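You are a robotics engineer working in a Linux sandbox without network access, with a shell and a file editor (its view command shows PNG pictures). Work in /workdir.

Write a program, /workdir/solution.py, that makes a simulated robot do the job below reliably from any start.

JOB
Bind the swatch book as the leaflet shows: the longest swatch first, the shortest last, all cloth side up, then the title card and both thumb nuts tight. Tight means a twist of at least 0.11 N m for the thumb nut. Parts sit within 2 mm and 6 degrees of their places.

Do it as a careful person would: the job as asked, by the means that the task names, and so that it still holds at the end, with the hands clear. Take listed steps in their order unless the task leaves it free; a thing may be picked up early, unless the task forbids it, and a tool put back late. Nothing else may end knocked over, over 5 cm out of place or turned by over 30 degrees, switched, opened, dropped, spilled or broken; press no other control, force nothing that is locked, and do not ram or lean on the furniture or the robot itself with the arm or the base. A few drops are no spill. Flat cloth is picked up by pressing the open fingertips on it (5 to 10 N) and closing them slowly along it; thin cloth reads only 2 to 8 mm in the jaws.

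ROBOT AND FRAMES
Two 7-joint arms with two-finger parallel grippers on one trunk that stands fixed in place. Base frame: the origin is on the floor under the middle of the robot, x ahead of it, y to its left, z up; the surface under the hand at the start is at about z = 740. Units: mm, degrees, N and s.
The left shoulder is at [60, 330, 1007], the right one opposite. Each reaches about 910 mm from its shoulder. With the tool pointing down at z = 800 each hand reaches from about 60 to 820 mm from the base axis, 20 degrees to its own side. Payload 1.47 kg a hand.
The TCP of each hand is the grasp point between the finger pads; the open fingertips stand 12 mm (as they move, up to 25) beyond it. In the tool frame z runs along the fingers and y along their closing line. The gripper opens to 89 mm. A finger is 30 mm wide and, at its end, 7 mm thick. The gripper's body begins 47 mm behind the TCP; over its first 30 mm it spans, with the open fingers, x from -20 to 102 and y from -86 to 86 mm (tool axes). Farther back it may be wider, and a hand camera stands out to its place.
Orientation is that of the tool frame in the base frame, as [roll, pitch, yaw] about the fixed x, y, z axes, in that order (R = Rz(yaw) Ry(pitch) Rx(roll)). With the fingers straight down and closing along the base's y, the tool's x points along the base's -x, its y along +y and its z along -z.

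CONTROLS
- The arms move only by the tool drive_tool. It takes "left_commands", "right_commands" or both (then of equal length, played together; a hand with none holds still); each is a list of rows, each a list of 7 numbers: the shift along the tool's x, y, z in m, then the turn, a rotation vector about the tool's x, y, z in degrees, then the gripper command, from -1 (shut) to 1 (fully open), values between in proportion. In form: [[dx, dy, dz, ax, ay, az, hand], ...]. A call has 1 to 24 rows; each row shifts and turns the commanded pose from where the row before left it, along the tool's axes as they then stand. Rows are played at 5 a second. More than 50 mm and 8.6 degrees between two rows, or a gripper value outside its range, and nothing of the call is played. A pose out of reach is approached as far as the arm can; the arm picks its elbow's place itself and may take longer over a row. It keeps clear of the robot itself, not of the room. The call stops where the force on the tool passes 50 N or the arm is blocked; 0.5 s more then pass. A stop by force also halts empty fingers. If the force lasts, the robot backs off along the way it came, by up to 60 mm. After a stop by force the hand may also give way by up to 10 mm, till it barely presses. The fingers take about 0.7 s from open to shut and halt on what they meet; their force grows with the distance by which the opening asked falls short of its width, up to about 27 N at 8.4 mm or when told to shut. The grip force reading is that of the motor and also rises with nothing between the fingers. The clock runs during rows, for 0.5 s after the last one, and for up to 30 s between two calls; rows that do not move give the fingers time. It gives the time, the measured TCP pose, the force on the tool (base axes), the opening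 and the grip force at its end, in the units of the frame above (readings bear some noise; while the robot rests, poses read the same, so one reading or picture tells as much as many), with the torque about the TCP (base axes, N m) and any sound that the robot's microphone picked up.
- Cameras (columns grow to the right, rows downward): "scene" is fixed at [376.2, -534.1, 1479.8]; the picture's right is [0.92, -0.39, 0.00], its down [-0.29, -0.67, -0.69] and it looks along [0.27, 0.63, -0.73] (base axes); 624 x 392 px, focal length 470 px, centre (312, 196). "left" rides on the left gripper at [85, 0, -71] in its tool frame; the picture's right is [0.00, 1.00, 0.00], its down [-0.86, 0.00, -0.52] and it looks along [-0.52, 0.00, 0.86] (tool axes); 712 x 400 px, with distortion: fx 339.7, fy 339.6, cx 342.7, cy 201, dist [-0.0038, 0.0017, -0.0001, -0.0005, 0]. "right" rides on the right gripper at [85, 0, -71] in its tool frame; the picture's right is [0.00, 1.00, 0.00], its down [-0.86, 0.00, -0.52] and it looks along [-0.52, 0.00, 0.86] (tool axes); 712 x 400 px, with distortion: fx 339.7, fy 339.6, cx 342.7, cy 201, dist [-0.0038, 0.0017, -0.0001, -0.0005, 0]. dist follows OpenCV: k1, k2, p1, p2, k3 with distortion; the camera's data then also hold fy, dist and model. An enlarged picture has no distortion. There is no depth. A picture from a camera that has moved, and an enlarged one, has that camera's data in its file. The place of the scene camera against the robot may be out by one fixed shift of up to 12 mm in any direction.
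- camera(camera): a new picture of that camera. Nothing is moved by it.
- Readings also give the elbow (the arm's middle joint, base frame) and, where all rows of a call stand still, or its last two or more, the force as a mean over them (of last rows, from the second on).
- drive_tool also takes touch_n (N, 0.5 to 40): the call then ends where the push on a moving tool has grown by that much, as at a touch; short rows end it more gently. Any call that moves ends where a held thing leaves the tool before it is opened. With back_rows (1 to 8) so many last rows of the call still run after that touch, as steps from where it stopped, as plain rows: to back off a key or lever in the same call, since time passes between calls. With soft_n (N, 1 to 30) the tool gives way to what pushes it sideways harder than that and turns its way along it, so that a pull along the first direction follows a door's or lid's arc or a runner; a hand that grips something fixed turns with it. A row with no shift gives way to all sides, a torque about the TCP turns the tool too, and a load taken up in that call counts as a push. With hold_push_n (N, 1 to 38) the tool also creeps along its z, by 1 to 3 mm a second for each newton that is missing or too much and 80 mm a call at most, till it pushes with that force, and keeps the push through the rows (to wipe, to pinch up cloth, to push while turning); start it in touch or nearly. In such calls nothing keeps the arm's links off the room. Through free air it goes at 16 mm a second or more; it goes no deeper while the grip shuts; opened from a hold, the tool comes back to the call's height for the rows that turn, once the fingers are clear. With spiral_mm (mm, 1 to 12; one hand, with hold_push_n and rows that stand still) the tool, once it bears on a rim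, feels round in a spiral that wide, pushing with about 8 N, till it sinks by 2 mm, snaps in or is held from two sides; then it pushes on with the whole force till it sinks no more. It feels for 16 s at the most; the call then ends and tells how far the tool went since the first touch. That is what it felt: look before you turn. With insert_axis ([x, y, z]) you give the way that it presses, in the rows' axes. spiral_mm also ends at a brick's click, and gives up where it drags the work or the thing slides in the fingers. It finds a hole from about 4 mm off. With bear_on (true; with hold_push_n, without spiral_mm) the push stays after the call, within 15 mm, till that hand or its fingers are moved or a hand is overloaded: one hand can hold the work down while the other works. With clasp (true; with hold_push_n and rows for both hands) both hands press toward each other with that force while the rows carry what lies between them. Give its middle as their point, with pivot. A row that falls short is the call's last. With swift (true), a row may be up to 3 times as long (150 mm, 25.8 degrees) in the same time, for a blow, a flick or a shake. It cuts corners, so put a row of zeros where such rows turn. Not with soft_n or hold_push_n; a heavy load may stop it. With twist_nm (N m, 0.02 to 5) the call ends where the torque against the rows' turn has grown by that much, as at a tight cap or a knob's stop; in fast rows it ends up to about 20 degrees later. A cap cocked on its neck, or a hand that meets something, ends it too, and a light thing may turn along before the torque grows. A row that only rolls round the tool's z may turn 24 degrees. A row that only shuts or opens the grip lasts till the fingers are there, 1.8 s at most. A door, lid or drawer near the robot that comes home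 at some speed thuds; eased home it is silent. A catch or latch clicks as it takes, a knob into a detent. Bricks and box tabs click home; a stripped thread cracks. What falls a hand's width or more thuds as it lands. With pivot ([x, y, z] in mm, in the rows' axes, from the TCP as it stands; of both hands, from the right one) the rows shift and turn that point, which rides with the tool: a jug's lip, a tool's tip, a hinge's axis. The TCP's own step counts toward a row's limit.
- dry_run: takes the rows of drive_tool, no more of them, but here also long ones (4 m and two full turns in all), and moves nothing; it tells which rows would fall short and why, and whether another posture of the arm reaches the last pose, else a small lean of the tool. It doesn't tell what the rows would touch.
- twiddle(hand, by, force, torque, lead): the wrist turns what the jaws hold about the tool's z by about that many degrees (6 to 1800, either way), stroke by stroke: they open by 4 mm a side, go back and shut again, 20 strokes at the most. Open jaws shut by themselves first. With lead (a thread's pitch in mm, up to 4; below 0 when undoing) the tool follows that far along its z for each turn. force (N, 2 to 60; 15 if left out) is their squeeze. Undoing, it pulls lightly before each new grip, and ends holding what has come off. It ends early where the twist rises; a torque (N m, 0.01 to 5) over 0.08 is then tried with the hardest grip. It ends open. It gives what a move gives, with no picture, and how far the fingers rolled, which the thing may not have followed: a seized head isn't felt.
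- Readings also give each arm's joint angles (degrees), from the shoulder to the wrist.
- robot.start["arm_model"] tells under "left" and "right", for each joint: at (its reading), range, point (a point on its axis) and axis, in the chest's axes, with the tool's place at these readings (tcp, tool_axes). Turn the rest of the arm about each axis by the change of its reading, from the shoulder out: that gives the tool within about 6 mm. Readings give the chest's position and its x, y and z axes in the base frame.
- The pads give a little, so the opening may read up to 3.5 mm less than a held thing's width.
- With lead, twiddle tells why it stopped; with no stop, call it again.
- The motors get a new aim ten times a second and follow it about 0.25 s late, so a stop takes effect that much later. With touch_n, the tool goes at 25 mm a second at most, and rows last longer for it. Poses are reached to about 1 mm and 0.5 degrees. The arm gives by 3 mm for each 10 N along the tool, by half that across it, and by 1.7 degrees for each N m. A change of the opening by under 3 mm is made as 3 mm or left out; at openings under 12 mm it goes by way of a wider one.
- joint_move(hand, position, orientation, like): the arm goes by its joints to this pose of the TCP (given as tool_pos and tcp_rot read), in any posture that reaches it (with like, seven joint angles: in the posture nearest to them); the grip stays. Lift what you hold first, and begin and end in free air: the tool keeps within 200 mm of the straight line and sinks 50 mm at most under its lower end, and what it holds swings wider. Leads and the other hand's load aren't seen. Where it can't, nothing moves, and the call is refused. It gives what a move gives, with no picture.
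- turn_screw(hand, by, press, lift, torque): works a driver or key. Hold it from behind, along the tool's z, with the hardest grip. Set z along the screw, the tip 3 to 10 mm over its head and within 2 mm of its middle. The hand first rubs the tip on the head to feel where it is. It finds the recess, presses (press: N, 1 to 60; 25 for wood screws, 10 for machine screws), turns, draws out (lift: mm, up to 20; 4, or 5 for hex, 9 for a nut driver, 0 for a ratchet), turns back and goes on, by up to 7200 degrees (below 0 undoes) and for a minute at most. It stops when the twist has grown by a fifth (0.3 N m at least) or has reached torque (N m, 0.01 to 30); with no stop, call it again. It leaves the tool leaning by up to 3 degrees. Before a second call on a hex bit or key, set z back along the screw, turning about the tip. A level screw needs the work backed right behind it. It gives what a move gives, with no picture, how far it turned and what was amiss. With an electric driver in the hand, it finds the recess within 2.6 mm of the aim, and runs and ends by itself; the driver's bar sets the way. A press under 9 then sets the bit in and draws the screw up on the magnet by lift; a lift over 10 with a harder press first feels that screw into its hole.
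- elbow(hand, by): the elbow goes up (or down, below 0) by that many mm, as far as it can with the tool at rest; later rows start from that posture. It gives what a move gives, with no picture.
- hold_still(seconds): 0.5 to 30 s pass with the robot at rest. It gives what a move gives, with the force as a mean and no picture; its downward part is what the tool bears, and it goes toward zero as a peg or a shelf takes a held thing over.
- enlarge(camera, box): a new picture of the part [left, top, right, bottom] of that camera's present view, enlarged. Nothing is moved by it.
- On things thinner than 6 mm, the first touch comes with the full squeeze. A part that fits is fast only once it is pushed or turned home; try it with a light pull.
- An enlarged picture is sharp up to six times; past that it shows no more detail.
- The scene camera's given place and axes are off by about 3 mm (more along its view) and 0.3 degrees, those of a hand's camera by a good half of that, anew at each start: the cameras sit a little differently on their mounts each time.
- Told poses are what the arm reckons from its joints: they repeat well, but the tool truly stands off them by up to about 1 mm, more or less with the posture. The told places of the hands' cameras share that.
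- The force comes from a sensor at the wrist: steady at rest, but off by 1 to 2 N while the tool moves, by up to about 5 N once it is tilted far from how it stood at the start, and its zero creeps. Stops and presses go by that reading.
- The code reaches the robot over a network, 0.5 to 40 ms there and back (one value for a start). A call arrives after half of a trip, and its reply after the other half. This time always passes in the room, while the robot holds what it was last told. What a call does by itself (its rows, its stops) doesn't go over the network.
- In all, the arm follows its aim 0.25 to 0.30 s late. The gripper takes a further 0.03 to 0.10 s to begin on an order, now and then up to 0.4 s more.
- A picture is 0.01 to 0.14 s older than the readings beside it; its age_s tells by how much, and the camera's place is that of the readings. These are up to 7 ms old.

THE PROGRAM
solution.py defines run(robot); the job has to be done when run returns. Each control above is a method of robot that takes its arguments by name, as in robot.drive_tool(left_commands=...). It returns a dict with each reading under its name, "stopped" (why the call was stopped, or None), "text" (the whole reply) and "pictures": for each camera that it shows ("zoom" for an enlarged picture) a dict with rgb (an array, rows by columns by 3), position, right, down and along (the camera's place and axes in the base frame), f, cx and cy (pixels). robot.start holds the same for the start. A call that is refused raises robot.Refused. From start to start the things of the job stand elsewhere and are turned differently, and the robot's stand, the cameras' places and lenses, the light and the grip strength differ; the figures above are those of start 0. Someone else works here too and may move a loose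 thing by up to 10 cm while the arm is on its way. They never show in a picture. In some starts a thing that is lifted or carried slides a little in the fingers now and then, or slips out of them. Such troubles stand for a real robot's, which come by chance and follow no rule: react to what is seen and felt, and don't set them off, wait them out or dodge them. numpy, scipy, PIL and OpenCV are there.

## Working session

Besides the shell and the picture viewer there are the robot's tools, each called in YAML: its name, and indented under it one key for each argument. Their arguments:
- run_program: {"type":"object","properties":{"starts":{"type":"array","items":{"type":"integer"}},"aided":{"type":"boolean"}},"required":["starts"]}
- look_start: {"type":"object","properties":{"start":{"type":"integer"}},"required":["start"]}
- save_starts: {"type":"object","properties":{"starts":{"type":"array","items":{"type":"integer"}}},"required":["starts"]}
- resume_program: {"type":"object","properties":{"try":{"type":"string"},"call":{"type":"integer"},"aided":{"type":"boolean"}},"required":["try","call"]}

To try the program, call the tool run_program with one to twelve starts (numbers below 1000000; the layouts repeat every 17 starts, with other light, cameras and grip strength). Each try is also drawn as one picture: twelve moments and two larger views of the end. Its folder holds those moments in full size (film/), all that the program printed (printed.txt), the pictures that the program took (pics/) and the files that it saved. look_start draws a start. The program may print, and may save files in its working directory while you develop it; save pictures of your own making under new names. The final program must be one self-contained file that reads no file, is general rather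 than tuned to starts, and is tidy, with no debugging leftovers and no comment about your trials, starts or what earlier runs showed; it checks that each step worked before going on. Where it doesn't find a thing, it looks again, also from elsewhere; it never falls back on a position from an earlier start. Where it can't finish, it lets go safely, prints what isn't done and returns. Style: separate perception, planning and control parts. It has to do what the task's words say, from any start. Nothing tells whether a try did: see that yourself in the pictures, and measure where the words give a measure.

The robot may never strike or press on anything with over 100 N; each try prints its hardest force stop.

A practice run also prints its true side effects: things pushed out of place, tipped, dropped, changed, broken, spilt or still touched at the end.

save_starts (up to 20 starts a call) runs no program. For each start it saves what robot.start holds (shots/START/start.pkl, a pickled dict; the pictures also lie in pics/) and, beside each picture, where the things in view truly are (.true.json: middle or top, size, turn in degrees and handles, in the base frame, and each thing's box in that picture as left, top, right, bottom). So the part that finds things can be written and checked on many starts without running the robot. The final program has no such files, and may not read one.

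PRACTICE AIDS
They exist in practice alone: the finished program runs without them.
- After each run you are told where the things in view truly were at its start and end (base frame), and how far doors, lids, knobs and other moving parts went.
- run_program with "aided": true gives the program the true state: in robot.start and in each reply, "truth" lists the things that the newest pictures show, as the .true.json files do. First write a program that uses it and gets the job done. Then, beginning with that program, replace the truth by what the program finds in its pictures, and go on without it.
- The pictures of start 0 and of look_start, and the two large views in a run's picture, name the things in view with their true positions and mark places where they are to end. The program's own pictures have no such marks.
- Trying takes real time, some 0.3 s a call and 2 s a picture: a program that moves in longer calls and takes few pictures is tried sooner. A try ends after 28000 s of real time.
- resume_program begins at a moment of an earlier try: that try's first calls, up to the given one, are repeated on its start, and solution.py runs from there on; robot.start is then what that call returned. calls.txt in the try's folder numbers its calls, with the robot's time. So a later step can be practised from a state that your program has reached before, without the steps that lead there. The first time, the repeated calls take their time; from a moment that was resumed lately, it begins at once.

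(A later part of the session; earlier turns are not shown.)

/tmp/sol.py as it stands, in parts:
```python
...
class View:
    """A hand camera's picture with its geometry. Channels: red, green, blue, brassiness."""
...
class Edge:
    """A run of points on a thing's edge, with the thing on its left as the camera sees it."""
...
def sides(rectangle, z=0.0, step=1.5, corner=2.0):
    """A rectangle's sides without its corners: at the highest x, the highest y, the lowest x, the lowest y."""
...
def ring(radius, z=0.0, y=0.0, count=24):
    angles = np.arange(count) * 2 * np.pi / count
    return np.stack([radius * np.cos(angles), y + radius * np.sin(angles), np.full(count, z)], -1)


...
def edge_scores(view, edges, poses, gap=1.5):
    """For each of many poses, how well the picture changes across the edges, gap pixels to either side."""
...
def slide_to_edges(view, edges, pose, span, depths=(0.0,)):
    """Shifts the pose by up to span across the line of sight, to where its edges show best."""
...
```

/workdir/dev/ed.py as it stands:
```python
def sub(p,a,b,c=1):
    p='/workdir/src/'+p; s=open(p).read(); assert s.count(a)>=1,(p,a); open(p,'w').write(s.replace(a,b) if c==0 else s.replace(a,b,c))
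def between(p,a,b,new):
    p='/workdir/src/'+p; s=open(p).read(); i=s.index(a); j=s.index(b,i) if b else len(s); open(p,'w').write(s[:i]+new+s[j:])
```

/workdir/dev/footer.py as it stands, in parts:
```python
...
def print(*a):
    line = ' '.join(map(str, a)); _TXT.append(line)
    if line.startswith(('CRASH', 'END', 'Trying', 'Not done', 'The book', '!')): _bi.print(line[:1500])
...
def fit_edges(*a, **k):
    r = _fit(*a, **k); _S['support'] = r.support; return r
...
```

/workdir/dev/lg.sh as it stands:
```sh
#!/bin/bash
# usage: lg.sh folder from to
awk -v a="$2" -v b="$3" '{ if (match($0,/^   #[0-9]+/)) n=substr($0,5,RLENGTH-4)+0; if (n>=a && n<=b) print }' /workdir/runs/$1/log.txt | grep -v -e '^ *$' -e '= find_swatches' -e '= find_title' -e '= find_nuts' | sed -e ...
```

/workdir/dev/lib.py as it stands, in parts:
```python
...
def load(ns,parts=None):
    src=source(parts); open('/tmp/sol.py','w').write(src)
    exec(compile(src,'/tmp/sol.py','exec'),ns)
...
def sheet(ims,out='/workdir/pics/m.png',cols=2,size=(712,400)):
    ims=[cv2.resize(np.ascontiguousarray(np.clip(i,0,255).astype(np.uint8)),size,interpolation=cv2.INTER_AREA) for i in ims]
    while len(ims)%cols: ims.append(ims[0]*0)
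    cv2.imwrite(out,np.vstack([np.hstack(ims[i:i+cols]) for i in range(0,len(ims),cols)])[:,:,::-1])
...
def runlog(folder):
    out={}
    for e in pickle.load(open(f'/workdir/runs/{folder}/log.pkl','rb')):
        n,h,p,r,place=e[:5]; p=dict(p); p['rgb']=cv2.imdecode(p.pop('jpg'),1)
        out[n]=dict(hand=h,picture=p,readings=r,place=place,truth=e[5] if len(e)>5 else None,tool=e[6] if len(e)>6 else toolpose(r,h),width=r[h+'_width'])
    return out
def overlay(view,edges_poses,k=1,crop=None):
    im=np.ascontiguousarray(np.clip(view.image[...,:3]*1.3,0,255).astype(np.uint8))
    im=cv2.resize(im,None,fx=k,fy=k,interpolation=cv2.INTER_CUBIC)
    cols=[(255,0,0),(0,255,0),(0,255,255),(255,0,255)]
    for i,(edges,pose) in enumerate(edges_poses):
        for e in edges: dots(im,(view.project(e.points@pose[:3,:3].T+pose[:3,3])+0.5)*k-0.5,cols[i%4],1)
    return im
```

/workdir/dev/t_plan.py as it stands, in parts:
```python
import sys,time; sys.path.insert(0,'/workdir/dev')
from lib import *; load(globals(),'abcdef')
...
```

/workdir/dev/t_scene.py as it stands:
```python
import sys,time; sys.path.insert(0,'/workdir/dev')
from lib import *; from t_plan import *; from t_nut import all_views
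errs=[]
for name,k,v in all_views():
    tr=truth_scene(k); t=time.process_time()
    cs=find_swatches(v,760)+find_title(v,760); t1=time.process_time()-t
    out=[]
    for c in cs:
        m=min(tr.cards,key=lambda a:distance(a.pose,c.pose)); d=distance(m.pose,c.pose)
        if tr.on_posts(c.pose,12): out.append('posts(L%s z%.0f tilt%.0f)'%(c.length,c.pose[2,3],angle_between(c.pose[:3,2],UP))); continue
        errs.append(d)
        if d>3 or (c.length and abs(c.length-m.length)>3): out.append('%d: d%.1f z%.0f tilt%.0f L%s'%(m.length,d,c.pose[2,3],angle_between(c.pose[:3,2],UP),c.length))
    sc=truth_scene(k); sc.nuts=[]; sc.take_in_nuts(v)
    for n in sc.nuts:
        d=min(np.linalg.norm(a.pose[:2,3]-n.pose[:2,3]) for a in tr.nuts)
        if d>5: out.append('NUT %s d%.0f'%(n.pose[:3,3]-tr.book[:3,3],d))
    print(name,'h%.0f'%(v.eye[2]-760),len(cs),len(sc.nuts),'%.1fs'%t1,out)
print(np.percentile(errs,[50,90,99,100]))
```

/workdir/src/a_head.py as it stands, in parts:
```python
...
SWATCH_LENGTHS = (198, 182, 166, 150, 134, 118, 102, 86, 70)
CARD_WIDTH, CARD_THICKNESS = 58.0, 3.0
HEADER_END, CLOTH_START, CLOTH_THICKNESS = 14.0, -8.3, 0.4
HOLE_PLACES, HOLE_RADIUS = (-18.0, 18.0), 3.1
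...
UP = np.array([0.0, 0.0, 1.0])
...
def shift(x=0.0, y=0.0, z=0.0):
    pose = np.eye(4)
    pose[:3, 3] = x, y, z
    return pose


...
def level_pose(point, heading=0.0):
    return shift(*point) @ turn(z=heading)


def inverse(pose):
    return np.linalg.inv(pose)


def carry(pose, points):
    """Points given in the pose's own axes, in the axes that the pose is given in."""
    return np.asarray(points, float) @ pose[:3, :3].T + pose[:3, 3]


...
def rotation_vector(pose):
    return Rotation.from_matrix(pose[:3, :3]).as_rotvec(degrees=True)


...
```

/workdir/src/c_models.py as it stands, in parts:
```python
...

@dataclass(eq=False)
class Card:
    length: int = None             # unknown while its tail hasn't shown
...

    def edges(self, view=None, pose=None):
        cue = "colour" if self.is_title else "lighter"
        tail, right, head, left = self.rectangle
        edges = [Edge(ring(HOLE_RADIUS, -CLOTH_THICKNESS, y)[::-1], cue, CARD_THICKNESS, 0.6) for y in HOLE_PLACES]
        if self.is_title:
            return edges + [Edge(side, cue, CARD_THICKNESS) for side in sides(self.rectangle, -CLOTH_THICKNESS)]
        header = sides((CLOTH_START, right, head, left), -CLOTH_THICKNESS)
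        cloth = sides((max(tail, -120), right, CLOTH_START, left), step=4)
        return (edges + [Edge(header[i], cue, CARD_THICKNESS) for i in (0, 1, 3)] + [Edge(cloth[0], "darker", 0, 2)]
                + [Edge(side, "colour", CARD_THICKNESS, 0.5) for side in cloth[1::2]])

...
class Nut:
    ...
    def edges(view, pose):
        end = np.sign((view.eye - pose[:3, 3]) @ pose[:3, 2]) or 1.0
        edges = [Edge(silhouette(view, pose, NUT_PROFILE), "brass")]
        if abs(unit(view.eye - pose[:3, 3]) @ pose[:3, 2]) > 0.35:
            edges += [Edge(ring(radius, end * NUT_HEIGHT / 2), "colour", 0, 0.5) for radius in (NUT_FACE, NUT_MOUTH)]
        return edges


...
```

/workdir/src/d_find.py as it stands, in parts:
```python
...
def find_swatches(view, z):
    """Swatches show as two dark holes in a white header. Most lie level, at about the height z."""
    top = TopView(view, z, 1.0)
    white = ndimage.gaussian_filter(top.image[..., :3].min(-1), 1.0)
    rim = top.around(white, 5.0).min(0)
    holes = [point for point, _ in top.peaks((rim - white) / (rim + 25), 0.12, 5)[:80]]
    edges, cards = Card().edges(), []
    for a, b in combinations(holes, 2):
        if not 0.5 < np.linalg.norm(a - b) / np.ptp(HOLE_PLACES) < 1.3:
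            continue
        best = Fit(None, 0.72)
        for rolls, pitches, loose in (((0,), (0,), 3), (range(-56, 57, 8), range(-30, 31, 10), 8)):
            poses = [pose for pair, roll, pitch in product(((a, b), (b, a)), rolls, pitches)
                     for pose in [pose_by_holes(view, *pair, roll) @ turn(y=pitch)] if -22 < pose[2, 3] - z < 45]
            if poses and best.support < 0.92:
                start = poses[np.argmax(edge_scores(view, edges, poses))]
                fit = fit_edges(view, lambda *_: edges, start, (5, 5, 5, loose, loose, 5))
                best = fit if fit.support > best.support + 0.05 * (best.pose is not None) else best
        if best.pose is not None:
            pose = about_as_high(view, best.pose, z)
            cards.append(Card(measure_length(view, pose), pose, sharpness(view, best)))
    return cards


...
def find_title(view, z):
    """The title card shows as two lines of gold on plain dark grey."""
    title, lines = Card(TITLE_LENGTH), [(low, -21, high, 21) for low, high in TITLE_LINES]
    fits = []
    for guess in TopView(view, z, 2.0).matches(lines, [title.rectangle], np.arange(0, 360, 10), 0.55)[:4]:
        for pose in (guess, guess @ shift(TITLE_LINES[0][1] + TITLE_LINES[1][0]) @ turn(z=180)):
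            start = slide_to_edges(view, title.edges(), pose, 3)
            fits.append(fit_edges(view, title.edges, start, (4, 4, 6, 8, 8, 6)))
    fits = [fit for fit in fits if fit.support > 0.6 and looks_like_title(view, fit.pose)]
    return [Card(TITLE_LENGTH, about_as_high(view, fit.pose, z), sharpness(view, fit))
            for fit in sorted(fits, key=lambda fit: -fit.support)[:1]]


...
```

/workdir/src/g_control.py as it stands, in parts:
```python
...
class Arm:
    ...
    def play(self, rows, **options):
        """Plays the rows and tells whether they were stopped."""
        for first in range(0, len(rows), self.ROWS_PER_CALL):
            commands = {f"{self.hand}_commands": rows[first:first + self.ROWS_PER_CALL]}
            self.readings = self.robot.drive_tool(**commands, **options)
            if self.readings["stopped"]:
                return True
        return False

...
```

```bash
cd /workdir; grep -n "Trying" runs/016_start0/log.txt | head -2; awk '/> bind Card\(52/{f=1} f' runs/016_start0/log.txt | grep -v -e '= find_' | sed -e 's/drive_tool //; s/ q6 \[[^]]*\]//' | cut -c1-170 | sed -n '8,40p'; echo ======; awk '/> bind Card\(86/{f=1} f' runs/016_start4/log.txt | grep -v -e '= find_' | sed -e 's/drive_tool //; s/ q6 \[[^]]*\]//' | cut -c1-170 | sed -n '8,52p'
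```

```text
471:Trying again: the title card doesn't lie on the stack.
498:Trying again: there is no room to take the title card.
> confirm Card(52 <774.88 25.52 759.80|0.0 0.0 -0.2>) .
  = locate <774.88 25.52 759.80|0.0 0.0 -0.2> 9 [4, 4, 5, 6, 6, 4] 0.65 -> <774.05 24.24 761.32|-1.1 -1.2 0.0> (0.1s)
    support 0.86
  = choose_grip [[0, <699.08 134.49 790.42|0.0 0.0 0.1>]] right -> Grip(right tool<741.96 24.60 779.72|178.7 -31.2 0.7> d6.9 o72 c2.6 goal<699.08 134.49 790.42|0.0 0.0 0.
> pick_up Card(52 <774.05 24.24 761.32|-1.1 -1.2 0.0>) Grip(right tool<741.96 24.60 779.72|178.7 -31.2 0.7> d6.9 o72 c2.6 goal<699.08 134.49 790.42|0.0 0.0 0.1>)
   #171 right 3 t232.7 [742.1, 25.1, 790.3] [178.9, -31.1, 0.5] F [0.6, 0.1, -0.2] w 72.0  
   #172 right {'touch_n': 6.0} t234.4 [742.9, 24.0, 780.1] [178.9, -31.1, 0.5] F [0.2, -0.4, 0.3] w 72.0  
   #173 right 2 t236.1 [742.6, 24.1, 780.6] [178.6, -31.4, 0.6] F [0.8, -0.5, 1.9] w 58.0  
> thread Card(52 <774.05 24.24 761.32|-1.1 -1.2 0.0>)
   #174 right 8 t238.3 [654.0, 134.8, 821.4] [179.9, -29.8, 0.1] F [0.5, -0.3, 0.0] w 58.0  
   #175 enlarge {'camera': 'right', 'box': [143, 106, 538, 327]}
  = locate <685.61 134.81 801.34|-0.1 0.2 0.0> 8 [3, 1, 5, 3, 5, 1] 0.50 -> <685.10 134.54 799.88|1.4 1.7 -0.2> (0.1s)
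    support 0.93
  = locate <714.08 134.51 790.42|0.0 0.0 0.1> 5 [3, 3, 0.01, 0.01, 0.01, 2] 0.50 -> <714.38 133.01 790.41|-0.0 -0.0 -0.1> (0.1s)
    support 0.93
   #176 right 2 t239.4 [683.0, 132.8, 823.5] [178.4, -31.7, 1.0] F [0.6, -0.6, -0.2] w 58.0  
   #177 right 2 t240.4 [682.5, 134.4, 818.4] [178.1, -31.0, 1.1] F [0.2, -0.1, 0.0] w 58.0  
   #178 right 2 t241.3 [682.9, 133.4, 817.5] [177.9, -31.5, 1.2] F [0.5, -0.2, -0.3] w 58.0  
   #179 right {'touch_n': 12.0} t242.9 [682.0, 134.0, 808.0] [178.4, -31.7, 1.0] F [0.6, -0.4, -0.3] w 58.0  
   #180 enlarge {'camera': 'right', 'box': [205, 159, 473, 310]}
  = locate <713.80 133.35 787.54|0.2 -0.2 -0.1> 5 [3, 3, 3, 2, 4, 2] 0.50 -> <713.75 133.34 787.66|0.4 -0.7 -0.1> (0.1s)
    support 0.86
  = thread  -> True (0.4s)
> let_go 
   #181 right 2 t244.2 [682.0, 134.1, 808.1] [178.4, -31.7, 1.2] F [0.3, -0.2, -0.3] w 72.0  
   #182 right 2 t245.3 [682.4, 133.7, 848.6] [178.4, -31.7, 1.2] F [0.4, -0.2, -0.1] w 72.0  
   #183 enlarge {'camera': 'right', 'box': [240, 170, 437, 281]}
  = locate <714.38 133.01 782.41|0.0 0.0 -0.1> 2 [3, 3, 3, 2, 4, 2] 0.50 -> <716.49 133.21 783.20|-0.6 1.8 -0.2> (0.0s)
    support 0.90
Trying again: the title card doesn't lie on the stack.
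> recover 
   #184 right 5 t247.0 [621.3, 133.2, 953.9] [180.0, -19.8, 0.2] F [0.6, -0.6, 0.2] w 88.8  
   #185 camera {'camera': 'right'}
======
  = locate <554.38 384.33 760.07|0.0 0.0 -0.9> 9 [4, 4, 5, 6, 6, 4] 0.65 -> <554.15 384.27 760.16|-0.1 0.1 -1.0> (0.1s)
    support 1.00
  = choose_grip [[0, <648.59 184.73 790.83|0.0 0.0 -0.1>]] left -> Grip(left tool<523.15 384.79 772.55|-180.0 -0.0 -1.0> d9.0 o72 c0.9 goal<648.59 184.73 790.83|0.0 0.0 -
> pick_up Card(86 <554.15 384.27 760.16|0.0 -0.0 -1.0>) Grip(left tool<523.15 384.79 772.55|-180.0 -0.0 -1.0> d9.0 o72 c0.9 goal<648.59 184.73 790.83|0.0 0.0 -0.1>)
   #133 left 3 t174.4 [523.7, 384.8, 784.9] [-180.0, 0.1, -1.0] F [0.0, 0.3, 0.5] w 72.0  
   #134 left {'touch_n': 6.0} t176.2 [523.7, 384.6, 772.4] [-180.0, 0.1, -0.9] F [-0.1, 0.1, 0.3] w 72.0  
   #135 left 2 t177.9 [523.7, 384.5, 772.5] [-180.0, 0.1, -0.9] F [0.2, 0.4, 0.6] w 57.9  
> thread Card(86 <554.15 384.27 760.16|0.0 -0.0 -1.0>)
   #136 left 9 t180.3 [603.9, 184.3, 815.7] [180.0, -0.3, -0.3] F [-0.2, 0.3, 0.2] w 57.9  
   #137 enlarge {'camera': 'left', 'box': [120, 60, 561, 308]}
  = locate <634.96 184.14 803.53|0.0 -0.3 -0.3> 8 [3, 1, 5, 3, 5, 1] 0.50 -> <634.13 184.08 803.36|-0.3 -1.2 -0.4> (0.1s)
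    support 0.57
  = locate <663.59 184.70 790.83|0.0 0.0 -0.1> 5 [3, 3, 0.01, 0.01, 0.01, 2] 0.50 -> <663.69 184.63 790.82|-0.0 0.0 -0.0> (0.1s)
    support 0.77
   #138 left 2 t181.4 [633.0, 184.7, 814.8] [179.9, 0.4, 0.2] F [0.0, 0.3, 0.3] w 57.9  
   #139 left 2 t182.4 [634.5, 185.1, 810.9] [180.0, -0.4, 0.2] F [-0.2, 0.3, 0.3] w 57.9  
   #140 left 2 t183.3 [633.1, 185.1, 810.8] [-179.7, 0.1, -0.3] F [-0.1, 0.3, 0.3] w 57.9  
   #141 left {'touch_n': 12.0} t185.3 [633.8, 184.4, 796.2] [179.6, -0.1, 0.2] F [0.0, 0.5, 0.4] w 57.9  
   #142 enlarge {'camera': 'left', 'box': [201, 144, 487, 305]}
  = locate <663.99 184.36 783.75|-0.4 -0.1 0.1> 5 [3, 3, 3, 2, 4, 2] 0.50 -> <666.86 183.01 787.69|-0.6 -0.9 0.0> (0.1s)
    support 0.76
  = thread  -> False (0.3s)
> thread Card(86 <554.15 384.27 760.16|0.0 -0.0 -1.0>)
   #143 left 4 t186.8 [605.2, 184.0, 815.7] [-180.0, 0.2, 0.2] F [-0.2, 0.2, 0.4] w 57.9  
   #144 enlarge {'camera': 'left', 'box': [124, 64, 560, 310]}
  = locate <635.32 184.05 803.09|-0.0 0.2 0.1> 8 [3, 1, 5, 3, 5, 1] 0.50 -> <635.33 184.03 802.98|-0.0 -0.7 -0.2> (0.1s)
    support 0.56
  = locate <663.69 184.63 790.82|0.0 0.0 -0.0> 5 [3, 3, 0.01, 0.01, 0.01, 2] 0.50 -> <663.62 184.81 790.81|0.0 0.0 0.0> (0.1s)
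    support 0.87
   #145 left 2 t187.9 [633.5, 184.2, 814.6] [-179.8, -0.3, 0.2] F [-0.3, 0.0, 0.7] w 57.9  
   #146 left 2 t188.9 [633.7, 185.9, 811.0] [180.0, 0.4, 0.7] F [0.1, 0.3, 0.3] w 57.9  
   #147 left 2 t189.8 [633.0, 185.0, 811.1] [179.8, 0.0, 0.2] F [0.0, 0.2, 0.2] w 57.9  
   #148 left {'touch_n': 12.0} t191.8 [633.8, 184.1, 797.4] [-179.8, -0.4, 0.2] F [0.3, 0.7, 1.5] w 57.9  
   #149 enlarge {'camera': 'left', 'box': [201, 143, 487, 304]}
  = locate <664.07 184.18 784.99|0.2 -0.4 -0.2> 5 [3, 3, 3, 2, 4, 2] 0.50 -> <666.86 182.84 789.00|0.0 -1.5 -0.0> (0.1s)
    support 0.78
  = thread  -> False (0.3s)
> thread Card(86 <554.15 384.27 760.16|0.0 -0.0 -1.0>)
   #150 left 4 t193.3 [605.1, 184.7, 814.3] [180.0, 0.3, 0.6] F [-0.2, 0.4, 0.3] w 57.9  
   #151 enlarge {'camera': 'left', 'box': [125, 64, 567, 313]}
  = locate <635.21 184.94 801.52|-0.0 0.3 0.2> 8 [3, 1, 5, 3, 5, 1] 0.50 -> <635.20 184.86 801.65|-0.1 -0.9 0.3> (0.1s)
    support 0.56
  = locate <663.62 184.81 790.81|0.0 0.0 0.0> 5 [3, 3, 0.01, 0.01, 0.01, 2] 0.50 -> <663.71 184.75 790.80|0.0 0.0 0.0> (0.1s)
    support 0.88
   #152 left 2 t194.4 [633.5, 184.5, 815.0] [179.7, -0.3, 0.1] F [0.0, 0.5, 0.4] w 57.9  
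```

```bash
cd /workdir && python - <<'E'
import sys; sys.path.insert(0,'/workdir/dev')
from lib import *; load(globals(),'abcdef')
ims=[]
for f,n,c in (('016_start4',137,Card(86,level_pose((634.13,184.08,803.36)))),('016_start4',142,Card(86,level_pose((663.99,184.36,783.75)))),('016_start0',183,Card(52,level_pose((714.38,133.01,782.41)))),('016_start0',180,Card(52,level_pose((713.75,133.34,787.66))))):
    e=runlog(f)[n]; v=View(e['picture'],e['tool'],e['place'],e['width']); v.image=v.image/1.3
    ims.append(overlay(v,[(c.edges(),c.pose)]))
sheet(ims,size=(600,338))
E
```

```text
(no output)
```

View /workdir/pics/m.png

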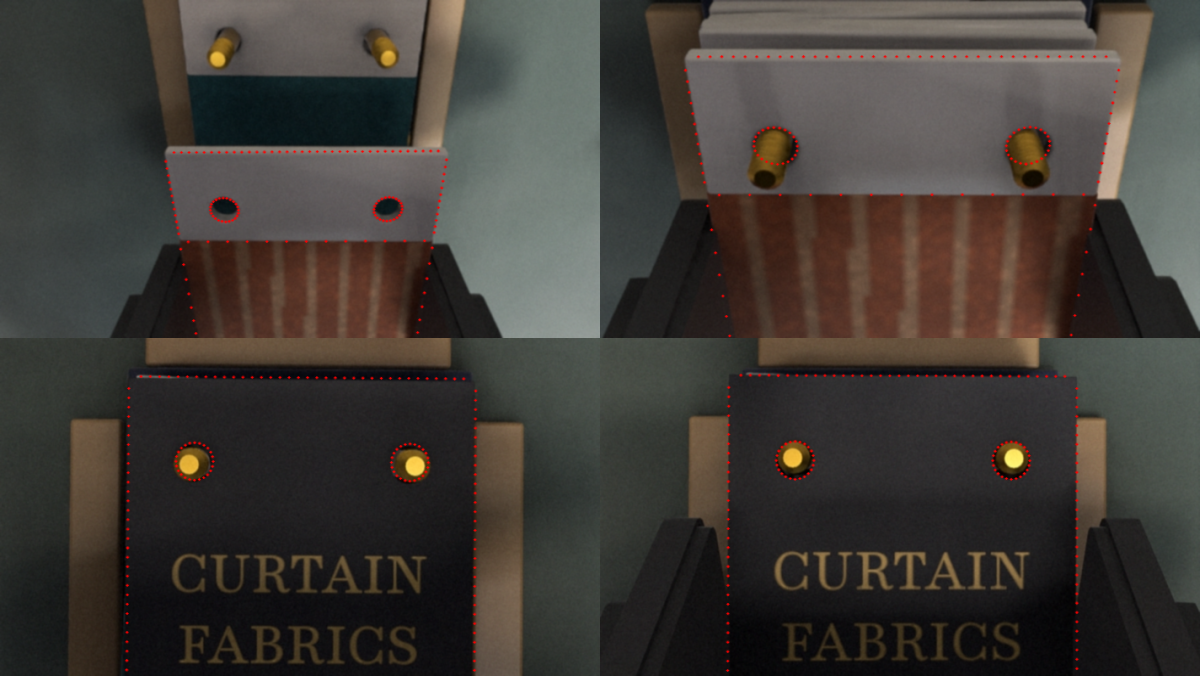

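```bash
cd /workdir && python - <<'E'
import sys; sys.path.insert(0,'/workdir/dev')
from ed import *
between('c_models.py','    def edges(self, view=None, pose=None):\n        cue','@dataclass(eq=False)\nclass Nut','''    def edges(self, view, pose):
        cue = "colour" if self.is_title else "lighter"
        holes = [Edge(ring(HOLE_RADIUS, -CLOTH_THICKNESS, y)[::-1], cue, CARD_THICKNESS, 0.6) for y in HOLE_PLACES]
        return holes + self.outline(view, pose, -120, (0, 1, 2, 3) if self.is_title else (0, 1, 3))

    def stacked_edges(self, view, pose):
        """On the posts the holes are filled, and the header's end hardly shows against the ones under it."""
        return self.outline(view, pose, -35, (1, 3))

    def outline(self, view, pose, farthest, which):
        """Some sides of the bare card, at their foot where the side face shows, and the cloth's edges."""
        tail, right, head, left = self.rectangle
        bare = sides((tail if self.is_title else CLOTH_START, right, head, left), -CLOTH_THICKNESS)
        eye, edges = carry(inverse(pose), view.eye), []
        for side in (bare[i] for i in which):
            face_shows = np.cross(side[-1] - side[0], eye - side[0])[2] < 0
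            edges.append(Edge(side - face_shows * (CARD_THICKNESS - CLOTH_THICKNESS) * UP, "colour"))
        if not self.is_title:
            cloth = sides((max(tail, farthest), right, CLOTH_START, left), step=4)
            edges += [Edge(cloth[0], "darker", 0, 3)] + [Edge(side, "colour", CARD_THICKNESS, 0.5) for side in cloth[1::2]]
        return edges


''')
p='d_find.py'
sub(p,'edges, cards = Card().edges(), []','model, cards = Card().edges, []')
sub(p,'''                start = poses[np.argmax(edge_scores(view, edges, poses))]
                fit = fit_edges(view, lambda *_: edges, start,''','''                start = poses[np.argmax(edge_scores(view, model(view, poses[0])[:2] + CARD_TOP, poses))]
                fit = fit_edges(view, model, start,''')
sub(p,'slide_to_edges(view, title.edges(), pose, 3)','slide_to_edges(view, title.edges(view, pose), pose, 3)')
s=open('/workdir/src/d_find.py').read().replace('edge_scores(view, model(view, poses[0])[:2] + CARD_TOP, poses)','edge_scores(view, from_above, poses)').replace('    model, cards = Card().edges, []\n','    model, cards = Card().edges, []\n    from_above = model(view, shift(*view.eye - 100 * UP))\n'); open('/workdir/src/d_find.py','w').write(s)
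E
cat > dev/t_loc.py <<'E'
import sys,re; sys.path.insert(0,'/workdir/dev')
from lib import *; load(globals(),'abcdef')
def P(s):
    a,b=s.split('|'); T=shift(*map(float,a.split())); T[:3,:3]=Rotation.from_euler('xyz',list(map(float,b.split())),degrees=True).as_matrix(); return T
def cases(f):
    L=runlog(f); n=None; length=None; step=None
    for l in open(f'/workdir/runs/{f}/log.txt'):
        m=re.match(r'   #(\d+) (camera|enlarge)',l)
        if m: n=int(m[1])
        m=re.match(r'> (bind|close) (?:Card\((\d+))?',l)
        if m: length=m[2] and min((52,*SWATCH_LENGTHS),key=lambda a:abs(a-int(m[2])))
        m=re.match(r'> (\w+)',l)
        if m: step=m[1]
        m=re.match(r'  = locate <([^>]*)> (\S+) \[([^]]*)\] (\S+) -> (?:<([^>]*)>|None)',l)
        if m and length:
            loose=tuple(map(float,m[3].split(',')))
            kind={(4,4,5,6,6,4):'confirm',(3,1,5,3,5,1):'hand',(3,3,3,2,4,2):'threaded' if step=='thread' else 'stack'}.get(loose)
            if kind: e=L[n]; yield kind,n,View(e['picture'],e['tool'],e['place'],e['width']),Card(length),P(m[1]),float(m[2]),loose
if __name__=='__main__':
  res={}
  for f in sys.argv[1:]:
    for kind,n,v,c,g,search,loose in cases(f):
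        model=c.stacked_edges if kind=='stack' else c.edges
        if kind=='stack': search,loose=1,(1,2,3,1,1,2)
        fit=fit_edges(v,model,slide_to_edges(v,model(v,g),g,search,np.linspace(-1,1,5)*loose[2]),loose); d=inverse(g)@fit.pose
        res.setdefault(kind,[]).append((f'{f[:3]}.{f[9:]}#{n}',c.length,fit.support,*d[:3,3],*rotation_vector(d)))
  for kind,R in res.items():
    A=np.array([r[2:] for r in R]); print(kind,len(R),'median',np.median(A,0),'mad',np.median(np.abs(A-np.median(A,0)),0))
    for r in R:
        if r[2]<0.7 or np.abs(r[3:6]).max()>2 or np.abs(r[6:]).max()>3: print('   ',r[0],r[1],np.array(r[2:]))
E
python dev/t_loc.py 015_start0 016_start0 016_start4 | cut -c1-140; python dev/t_scene.py | grep -v '\[\]$' | grep -v ^008 | cut -c1-150
```

```text
confirm 55 median [ 0.96 -0.14 -0.13 -0.06 -0.04 -0.36 -0.12] mad [0.04 0.37 0.31 0.33 0.58 0.78 0.2 ]
    015.0#75 166 [ 0.92  0.09  0.77 -7.46  0.26  4.01 -0.03]
    015.0#189 52 [  0.95   0.39  -5.91 -11.87  -6.44   1.04  -0.8 ]
    015.0#194 52 [ 0.61  0.4  -0.54  0.19  3.76  1.04 -1.03]
    015.0#203 52 [ 0.75  6.61 -2.45 -1.37  1.41 -0.98 -0.21]
    015.0#215 52 [ 0.84  6.05 -2.45 -3.74  2.04 -5.53 -0.54]
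    015.0#217 52 [ 0.76 -0.84  0.05 -1.77 -4.53 -7.25 -0.79]
    015.0#220 52 [ 0.76  0.98 -1.01  1.93 -1.62  5.5  -1.08]
    015.0#232 52 [  0.65  -1.22  -5.54   2.09 -12.16  -3.19   3.42]
    015.0#240 52 [ 0.47 -1.04 -7.39 -7.21  1.55 -2.45 -0.32]
    016.0#189 52 [ 0.65  7.28  0.43 -4.41 -1.78 -1.2   0.7 ]
    016.0#193 52 [ 0.65 -9.   -0.81 -3.52  0.58 -4.49  0.25]
    016.0#199 52 [ 0.69  8.87  0.4  -4.24  0.79  6.6  -0.48]
    016.0#203 52 [ 0.78 -1.2  -0.11  2.74 -1.54 -3.91 -0.45]
    016.0#207 52 [ 0.79  1.83 -0.25 -0.85 -0.08  3.3  -0.28]
    016.0#215 52 [ 0.69  0.84 -0.31 -1.12 -0.08  0.61 -0.18]
    016.4#68 150 [ 0.94 -0.3  -0.24  0.21  2.94 -3.62 -0.53]
    016.4#163 86 [ 0.94 -0.02  0.11 -0.27 -0.35 -3.72  0.35]
    016.4#249 52 [ 0.77 -4.17  3.35  1.56 -1.7  -1.13 -0.51]
    016.4#253 52 [ 0.7   4.21 -9.42  5.97  2.65  0.84 -1.03]
    016.4#265 52 [  0.69   5.23 -10.12   2.21   6.5    5.35  -2.4 ]
    016.4#269 52 [ 0.77 -1.39  0.76 -0.05 -6.18  2.21  0.19]
hand 37 median [ 0.98 -0.26 -0.04 -0.14  0.21 -0.46  0.03] mad [0.01 0.27 0.12 0.22 0.48 0.68 0.15]
    015.0#55 182 [ 0.91  0.35 -0.47  1.59 -0.17 -4.21  0.18]
    015.0#177 70 [ 0.89  0.03 -0.26  0.96 -0.89 -3.83  0.18]
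    016.0#33 198 [ 0.96  0.54 -0.1   1.95  0.49 -3.87 -0.2 ]
    016.0#160 70 [ 0.88 -0.47 -0.19 -2.42 -0.67 -2.34  0.3 ]
    016.4#74 150 [ 0.97 -0.11 -0.81 -0.73 -2.62  3.32 -1.32]
    016.4#123 102 [ 0.93 -0.02 -0.11  0.41  0.32 -5.34 -0.02]
    016.4#230 52 [ 0.96 -0.39 -0.08 -3.15  0.07  3.07 -0.12]
threaded 37 median [ 0.87 -0.14  0.04 -0.18  0.11 -0.57 -0.  ] mad [0.02 0.12 0.04 0.3  0.46 0.38 0.13]
    016.0#38 198 [ 0.88 -1.03 -0.07  5.73  0.5  -8.14 -0.11]
    016.4#63 166 [ 0.87 -0.17  0.03  1.   -0.51 -3.67  0.15]
    016.4#234 52 [ 0.49 -1.33  1.32 -3.68 -0.61  1.46 -0.63]
stack 31 median [ 1.   -0.1   0.28  0.29  0.04  0.25 -0.17] mad [0.   0.19 0.29 0.19 0.05 0.1  0.22]
    016.4#237 52 [ 1.    1.66  0.42  4.13 -0.01 -0.99  0.19]
    016.4#257 52 [ 1.    1.72  0.46  2.81  0.   -1.19  0.29]
011_start0#16 h289 4 2 0.5s ['52: d135.7 z790 tilt32 LNone']
011_start0#28 h159 3 2 0.3s ['102: d6.6 z755 tilt3 LNone']
011_start0#69 h290 6 2 0.6s ['posts(L182 z760 tilt0)']
011_start0#71 h290 3 2 0.8s ['posts(LNone z760 tilt0)']
011_start0#73 h290 9 1 0.7s ['posts(LNone z777 tilt1)', 'posts(LNone z769 tilt21)', 'posts(LNone z760 tilt0)']
011_start0#75 h165 2 0 0.4s ['134: d5.5 z756 tilt1 LNone']
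011_start0#84 h291 8 2 0.8s ['134: d98.5 z760 tilt0 L182', 'posts(LNone z760 tilt0)', '52: d11.0 z770 tilt7 L52']
011_start0#86 h163 3 1 0.5s ['134: d5.9 z755 tilt2 LNone', '134: d97.6 z759 tilt5 LNone']
012_start0#10 h291 7 2 0.7s ['52: d12.1 z771 tilt8 L52']
012_start0#16 h290 4 2 0.7s ['52: d136.1 z790 tilt32 LNone']
012_start0#26 h160 3 1 0.3s ['102: d6.2 z755 tilt2 LNone']
012_start0#41 h159 3 0 0.2s ['118: d5.1 z756 tilt2 LNone']
012_start0#53 h159 3 0 0.3s ['118: d5.4 z756 tilt3 LNone']
012_start0#66 h158 3 0 0.3s ['118: d5.5 z756 tilt3 LNone']
012_start0#80 h158 3 0 0.6s ['posts(LNone z760 tilt0)']
012_start0#89 h291 7 2 0.9s ['166: d69.0 z760 tilt0 L166', 'posts(L182 z760 tilt0)']
[  1.12   3.08  97.64 136.09]
```

```bash
cd /workdir && python - <<'E'
import sys; sys.path.insert(0,'/workdir/dev')
from ed import *
between('c_models.py','    def edges(self, view, pose):\n        cue','@dataclass(eq=False)\nclass Nut','''    def edges(self, view=None, pose=None):
        cue = "colour" if self.is_title else "lighter"
        holes = [Edge(ring(HOLE_RADIUS, -CLOTH_THICKNESS, y)[::-1], cue, CARD_THICKNESS, 0.6) for y in HOLE_PLACES]
        return holes + self.outline(-120, (0, 1, 2, 3) if self.is_title else (0, 1, 3))

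    def stacked_edges(self, view=None, pose=None):
        """On the posts the holes are filled, and the header's end hardly shows against the ones under it."""
        return self.outline(-35, (1, 3))

    def outline(self, farthest, which):
        """Some sides of the bare card, and the cloth's edges up to x = farthest."""
        tail, right, head, left = self.rectangle
        bare = sides((tail if self.is_title else CLOTH_START, right, head, left), -CLOTH_THICKNESS)
        edges = [Edge(bare[i], "colour", CARD_THICKNESS) for i in which]
        if not self.is_title:
            cloth = sides((max(tail, farthest), right, CLOTH_START, left), step=4)
            edges.append(Edge(cloth[0], "darker", 0, 3))
            edges += [Edge(side, "colour", CARD_THICKNESS, 0.5) for side in cloth[1::2]]
        return edges


''')
p='d_find.py'
sub(p,'    model, cards = Card().edges, []\n    from_above = model(view, shift(*view.eye - 100 * UP))\n','    edges, cards = Card().edges(), []\n')
sub(p,'edge_scores(view, from_above, poses)','edge_scores(view, edges, poses)')
sub(p,'fit_edges(view, model, start, (5, 5, 5, loose','fit_edges(view, lambda *_: edges, start, (5, 5, 5, loose')
sub(p,'title.edges(view, pose), pose','title.edges(), pose')
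E
python dev/t_loc.py 015_start0 016_start0 016_start4 | grep -v -e '#19[0-9] 52' -e '#2[0-2][0-9] 52' -e '#2[4-6][0-9] 52' | cut -c1-140; python dev/t_scene.py | grep -v '\[\]$' | grep -v ^008 | cut -c1-150; dev/lg.sh 016_start4 226 237 170
```

```text
confirm 55 median [ 0.99 -0.02 -0.2   0.11  0.01  0.18 -0.13] mad [0.01 0.37 0.34 0.36 0.53 0.82 0.22]
    015.0#75 166 [ 0.99  0.37  0.77 -7.05  0.2   3.73 -0.03]
    015.0#189 52 [  0.94   0.58  -5.91 -11.93  -6.58   1.78  -0.81]
    015.0#232 52 [  0.65  -1.08  -5.71   2.24 -11.08  -2.85   2.67]
    016.0#189 52 [ 0.65  7.28  0.43 -4.41 -1.78 -1.2   0.7 ]
    016.4#68 150 [ 0.95 -0.21 -0.29  0.54  3.01 -3.59 -0.55]
hand 37 median [ 0.93 -0.17 -0.04 -0.08  0.06 -0.5   0.03] mad [0.05 0.34 0.11 0.34 0.48 0.53 0.15]
    016.0#33 198 [ 0.91  0.65 -0.01  2.21 -0.58 -2.44  0.11]
    016.0#160 70 [ 0.88 -0.19 -0.32 -2.26  0.33  1.32 -0.08]
    016.4#74 150 [ 0.97 -0.12 -0.81 -0.73 -2.63  3.28 -1.31]
    016.4#123 102 [ 0.82  0.14 -0.1   0.69 -0.32 -5.24  0.39]
    016.4#151 86 [ 0.69 -0.1  -0.04  0.   -0.07 -1.11  0.06]
threaded 37 median [ 0.84  0.01  0.02 -0.08  0.12  0.56 -0.03] mad [0.06 0.1  0.05 0.25 0.43 0.46 0.09]
    016.0#38 198 [ 0.87 -0.99 -0.09  5.77  0.68 -7.7  -0.19]
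    016.0#112 118 [ 0.66  0.08 -0.04 -0.02 -0.26  0.31  0.06]
    016.0#144 86 [ 0.84  2.08 -1.03  3.32  0.09 -0.29 -0.02]
    016.0#150 86 [ 0.66  0.17  0.17 -0.01 -0.4   1.02  0.13]
    016.0#164 70 [ 0.9  -0.56  0.35 -1.43  0.3   3.53 -0.04]
    016.4#63 166 [ 0.66  0.06 -0.02  1.13 -0.14 -2.27 -0.07]
    016.4#127 102 [ 0.69 -0.26  0.05 -0.51  0.69  1.42 -0.54]
    016.4#142 86 [ 0.68 -0.05  0.01 -0.1  -0.31  0.22  0.04]
    016.4#149 86 [ 0.61 -0.05  0.07  0.02 -0.37  0.1   0.37]
    016.4#173 86 [ 0.61  0.05 -0.03 -0.21  0.56  0.28 -0.05]
    016.4#180 86 [ 0.62  0.1   0.06 -0.11  0.69  0.69 -0.04]
    016.4#188 86 [ 0.66  0.02  0.09 -0.08  0.63  0.33 -0.04]
    016.4#205 86 [ 0.69  0.05  0.04 -0.15  0.83  0.21 -0.14]
    016.4#234 52 [ 0.65 -1.87  1.02 -3.68  0.97  1.73  0.04]
stack 31 median [ 1.   -0.1   0.28  0.29  0.04  0.25 -0.17] mad [0.   0.19 0.29 0.19 0.05 0.1  0.22]
    016.4#237 52 [ 1.    1.66  0.42  4.13 -0.01 -0.99  0.19]
011_start0#16 h289 4 2 0.6s ['52: d135.2 z789 tilt28 LNone']
011_start0#69 h290 6 2 0.7s ['posts(L182 z760 tilt0)']
011_start0#71 h290 3 2 0.9s ['posts(LNone z760 tilt0)']
011_start0#73 h290 9 1 0.8s ['posts(LNone z778 tilt2)', 'posts(LNone z769 tilt16)', 'posts(LNone z760 tilt0)']
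011_start0#75 h165 3 0 0.4s ['52: d15.8 z773 tilt7 LNone']
011_start0#84 h291 8 2 0.8s ['134: d98.5 z760 tilt0 L182', 'posts(LNone z760 tilt0)']
011_start0#86 h163 3 1 0.5s ['134: d97.6 z760 tilt0 LNone']
012_start0#80 h158 3 0 0.6s ['posts(LNone z760 tilt0)']
012_start0#89 h291 7 2 0.9s ['166: d69.0 z760 tilt0 L166', 'posts(L182 z760 tilt0)']
[  1.07   2.77  99.56 151.43]
   #226 left 3 t279.4 [704.2, 75.0, 787.4] [179.9, -12.2, 0.3] F [0.1, 0.1, 0.2] w 72.0  
   #227 left {'touch_n': 6.0} t280.9 [704.8, 74.5, 777.6] [-179.8, -11.8, 0.2] F [-0.1, 0.3, 0.3] w 72.0  
   #228 left 2 t282.3 [704.8, 74.6, 777.7] [-179.9, -11.8, 0.2] F [-0.1, 0.2, 0.3] w 57.9  
> thread Card(52 <724.07 74.74 760.50|0.0 0.0 0.2>)
   #229 left 9 t284.7 [616.9, 185.2, 819.5] [-180.0, -12.0, 0.1] F [-0.2, 0.1, 0.1] w 57.9  
   #230 enlarge {'camera': 'left', 'box': [148, 116, 542, 337]}
  = locate <636.67 185.23 802.30|0.0 0.0 0.1> 8 [3, 1, 5, 3, 5, 1] 0.50 -> <637.93 184.03 803.09|0.2 0.1 -0.2> (0.1s)
    support 0.75
  = locate <664.48 184.87 790.39|0.0 0.0 0.1> 5 [3, 3, 0.01, 0.01, 0.01, 2] 0.50 -> <664.67 184.92 790.39|-0.0 0.0 0.1> (0.1s)
    support 0.97
   #231 left 2 t285.9 [643.6, 185.7, 818.3] [-180.0, -12.0, 0.1] F [-0.1, 0.0, 0.3] w 57.9  
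   #232 left 2 t286.8 [643.3, 185.5, 814.4] [180.0, -12.0, 0.6] F [-0.2, 0.1, 0.3] w 57.9  
   #233 left {'touch_n': 12.0} t288.4 [644.1, 185.3, 805.2] [179.9, -12.0, 0.5] F [-0.5, -1.6, -0.1] w 57.9  
   #234 enlarge {'camera': 'left', 'box': [218, 175, 477, 320]}
  = locate <665.14 184.24 788.80|-0.1 -0.0 0.2> 5 [3, 3, 3, 2, 4, 2] 0.50 -> <663.27 185.25 785.11|0.9 1.7 0.2> (0.1s)
    support 0.65
  = thread  -> True (0.4s)
> let_go 
   #235 left 2 t289.7 [644.2, 185.7, 805.3] [179.9, -12.0, 0.5] F [0.0, 0.1, -0.1] w 72.0  
   #236 left 2 t290.6 [643.7, 185.9, 845.9] [179.9, -12.0, 0.6] F [-0.1, 0.4, 0.2] w 72.0  
   #237 enlarge {'camera': 'left', 'box': [247, 148, 444, 258]}
  = locate <664.67 184.92 782.39|0.0 0.0 0.1> 2 [3, 3, 3, 2, 4, 2] 0.50 -> <664.64 185.35 786.53|-0.2 -1.3 0.3> (0.1s)
    support 0.93
Trying again: the title card doesn't lie on the stack.
> recover 
```

```bash
cd /workdir && python - <<'E'
import sys; sys.path.insert(0,'/workdir/dev')
from lib import *; load(globals(),'abcdef')
L=runlog('016_start4'); ims=[]
for n in (230,234,237,257):
    e=L[n]; ims.append(e['picture']['rgb']*1.8); print(n,[(t['name'][:5],t['centre'],t['tilt'],t['yaw'],t.get('foot_top_z')) for t in e['truth'] if t['name'][:4] in('titl','pink')])
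sheet(ims,size=(480,270))
E
```

```text
230 [('pink ', [643.0, 186.0, 778.0], 0, -90.0, [777.0, 780.0]), ('title', [624.0, 185.0, 798.0], 3, -90.0, [796.0, 801.0])]
234 [('pink ', [643.0, 186.0, 778.0], 0, -90.0, [777.0, 780.0]), ('title', [651.0, 186.0, 784.0], 3, -90.0, [781.0, 787.0])]
237 [('pink ', [643.0, 186.0, 778.0], 0, -90.0, [777.0, 780.0]), ('title', [651.0, 186.0, 783.0], 4, -90.0, [780.0, 786.0])]
257 [('pink ', [643.0, 186.0, 778.0], 0, -90.0, [777.0, 780.0]), ('title', [651.0, 186.0, 783.0], 4, -90.0, [780.0, 786.0])]
```

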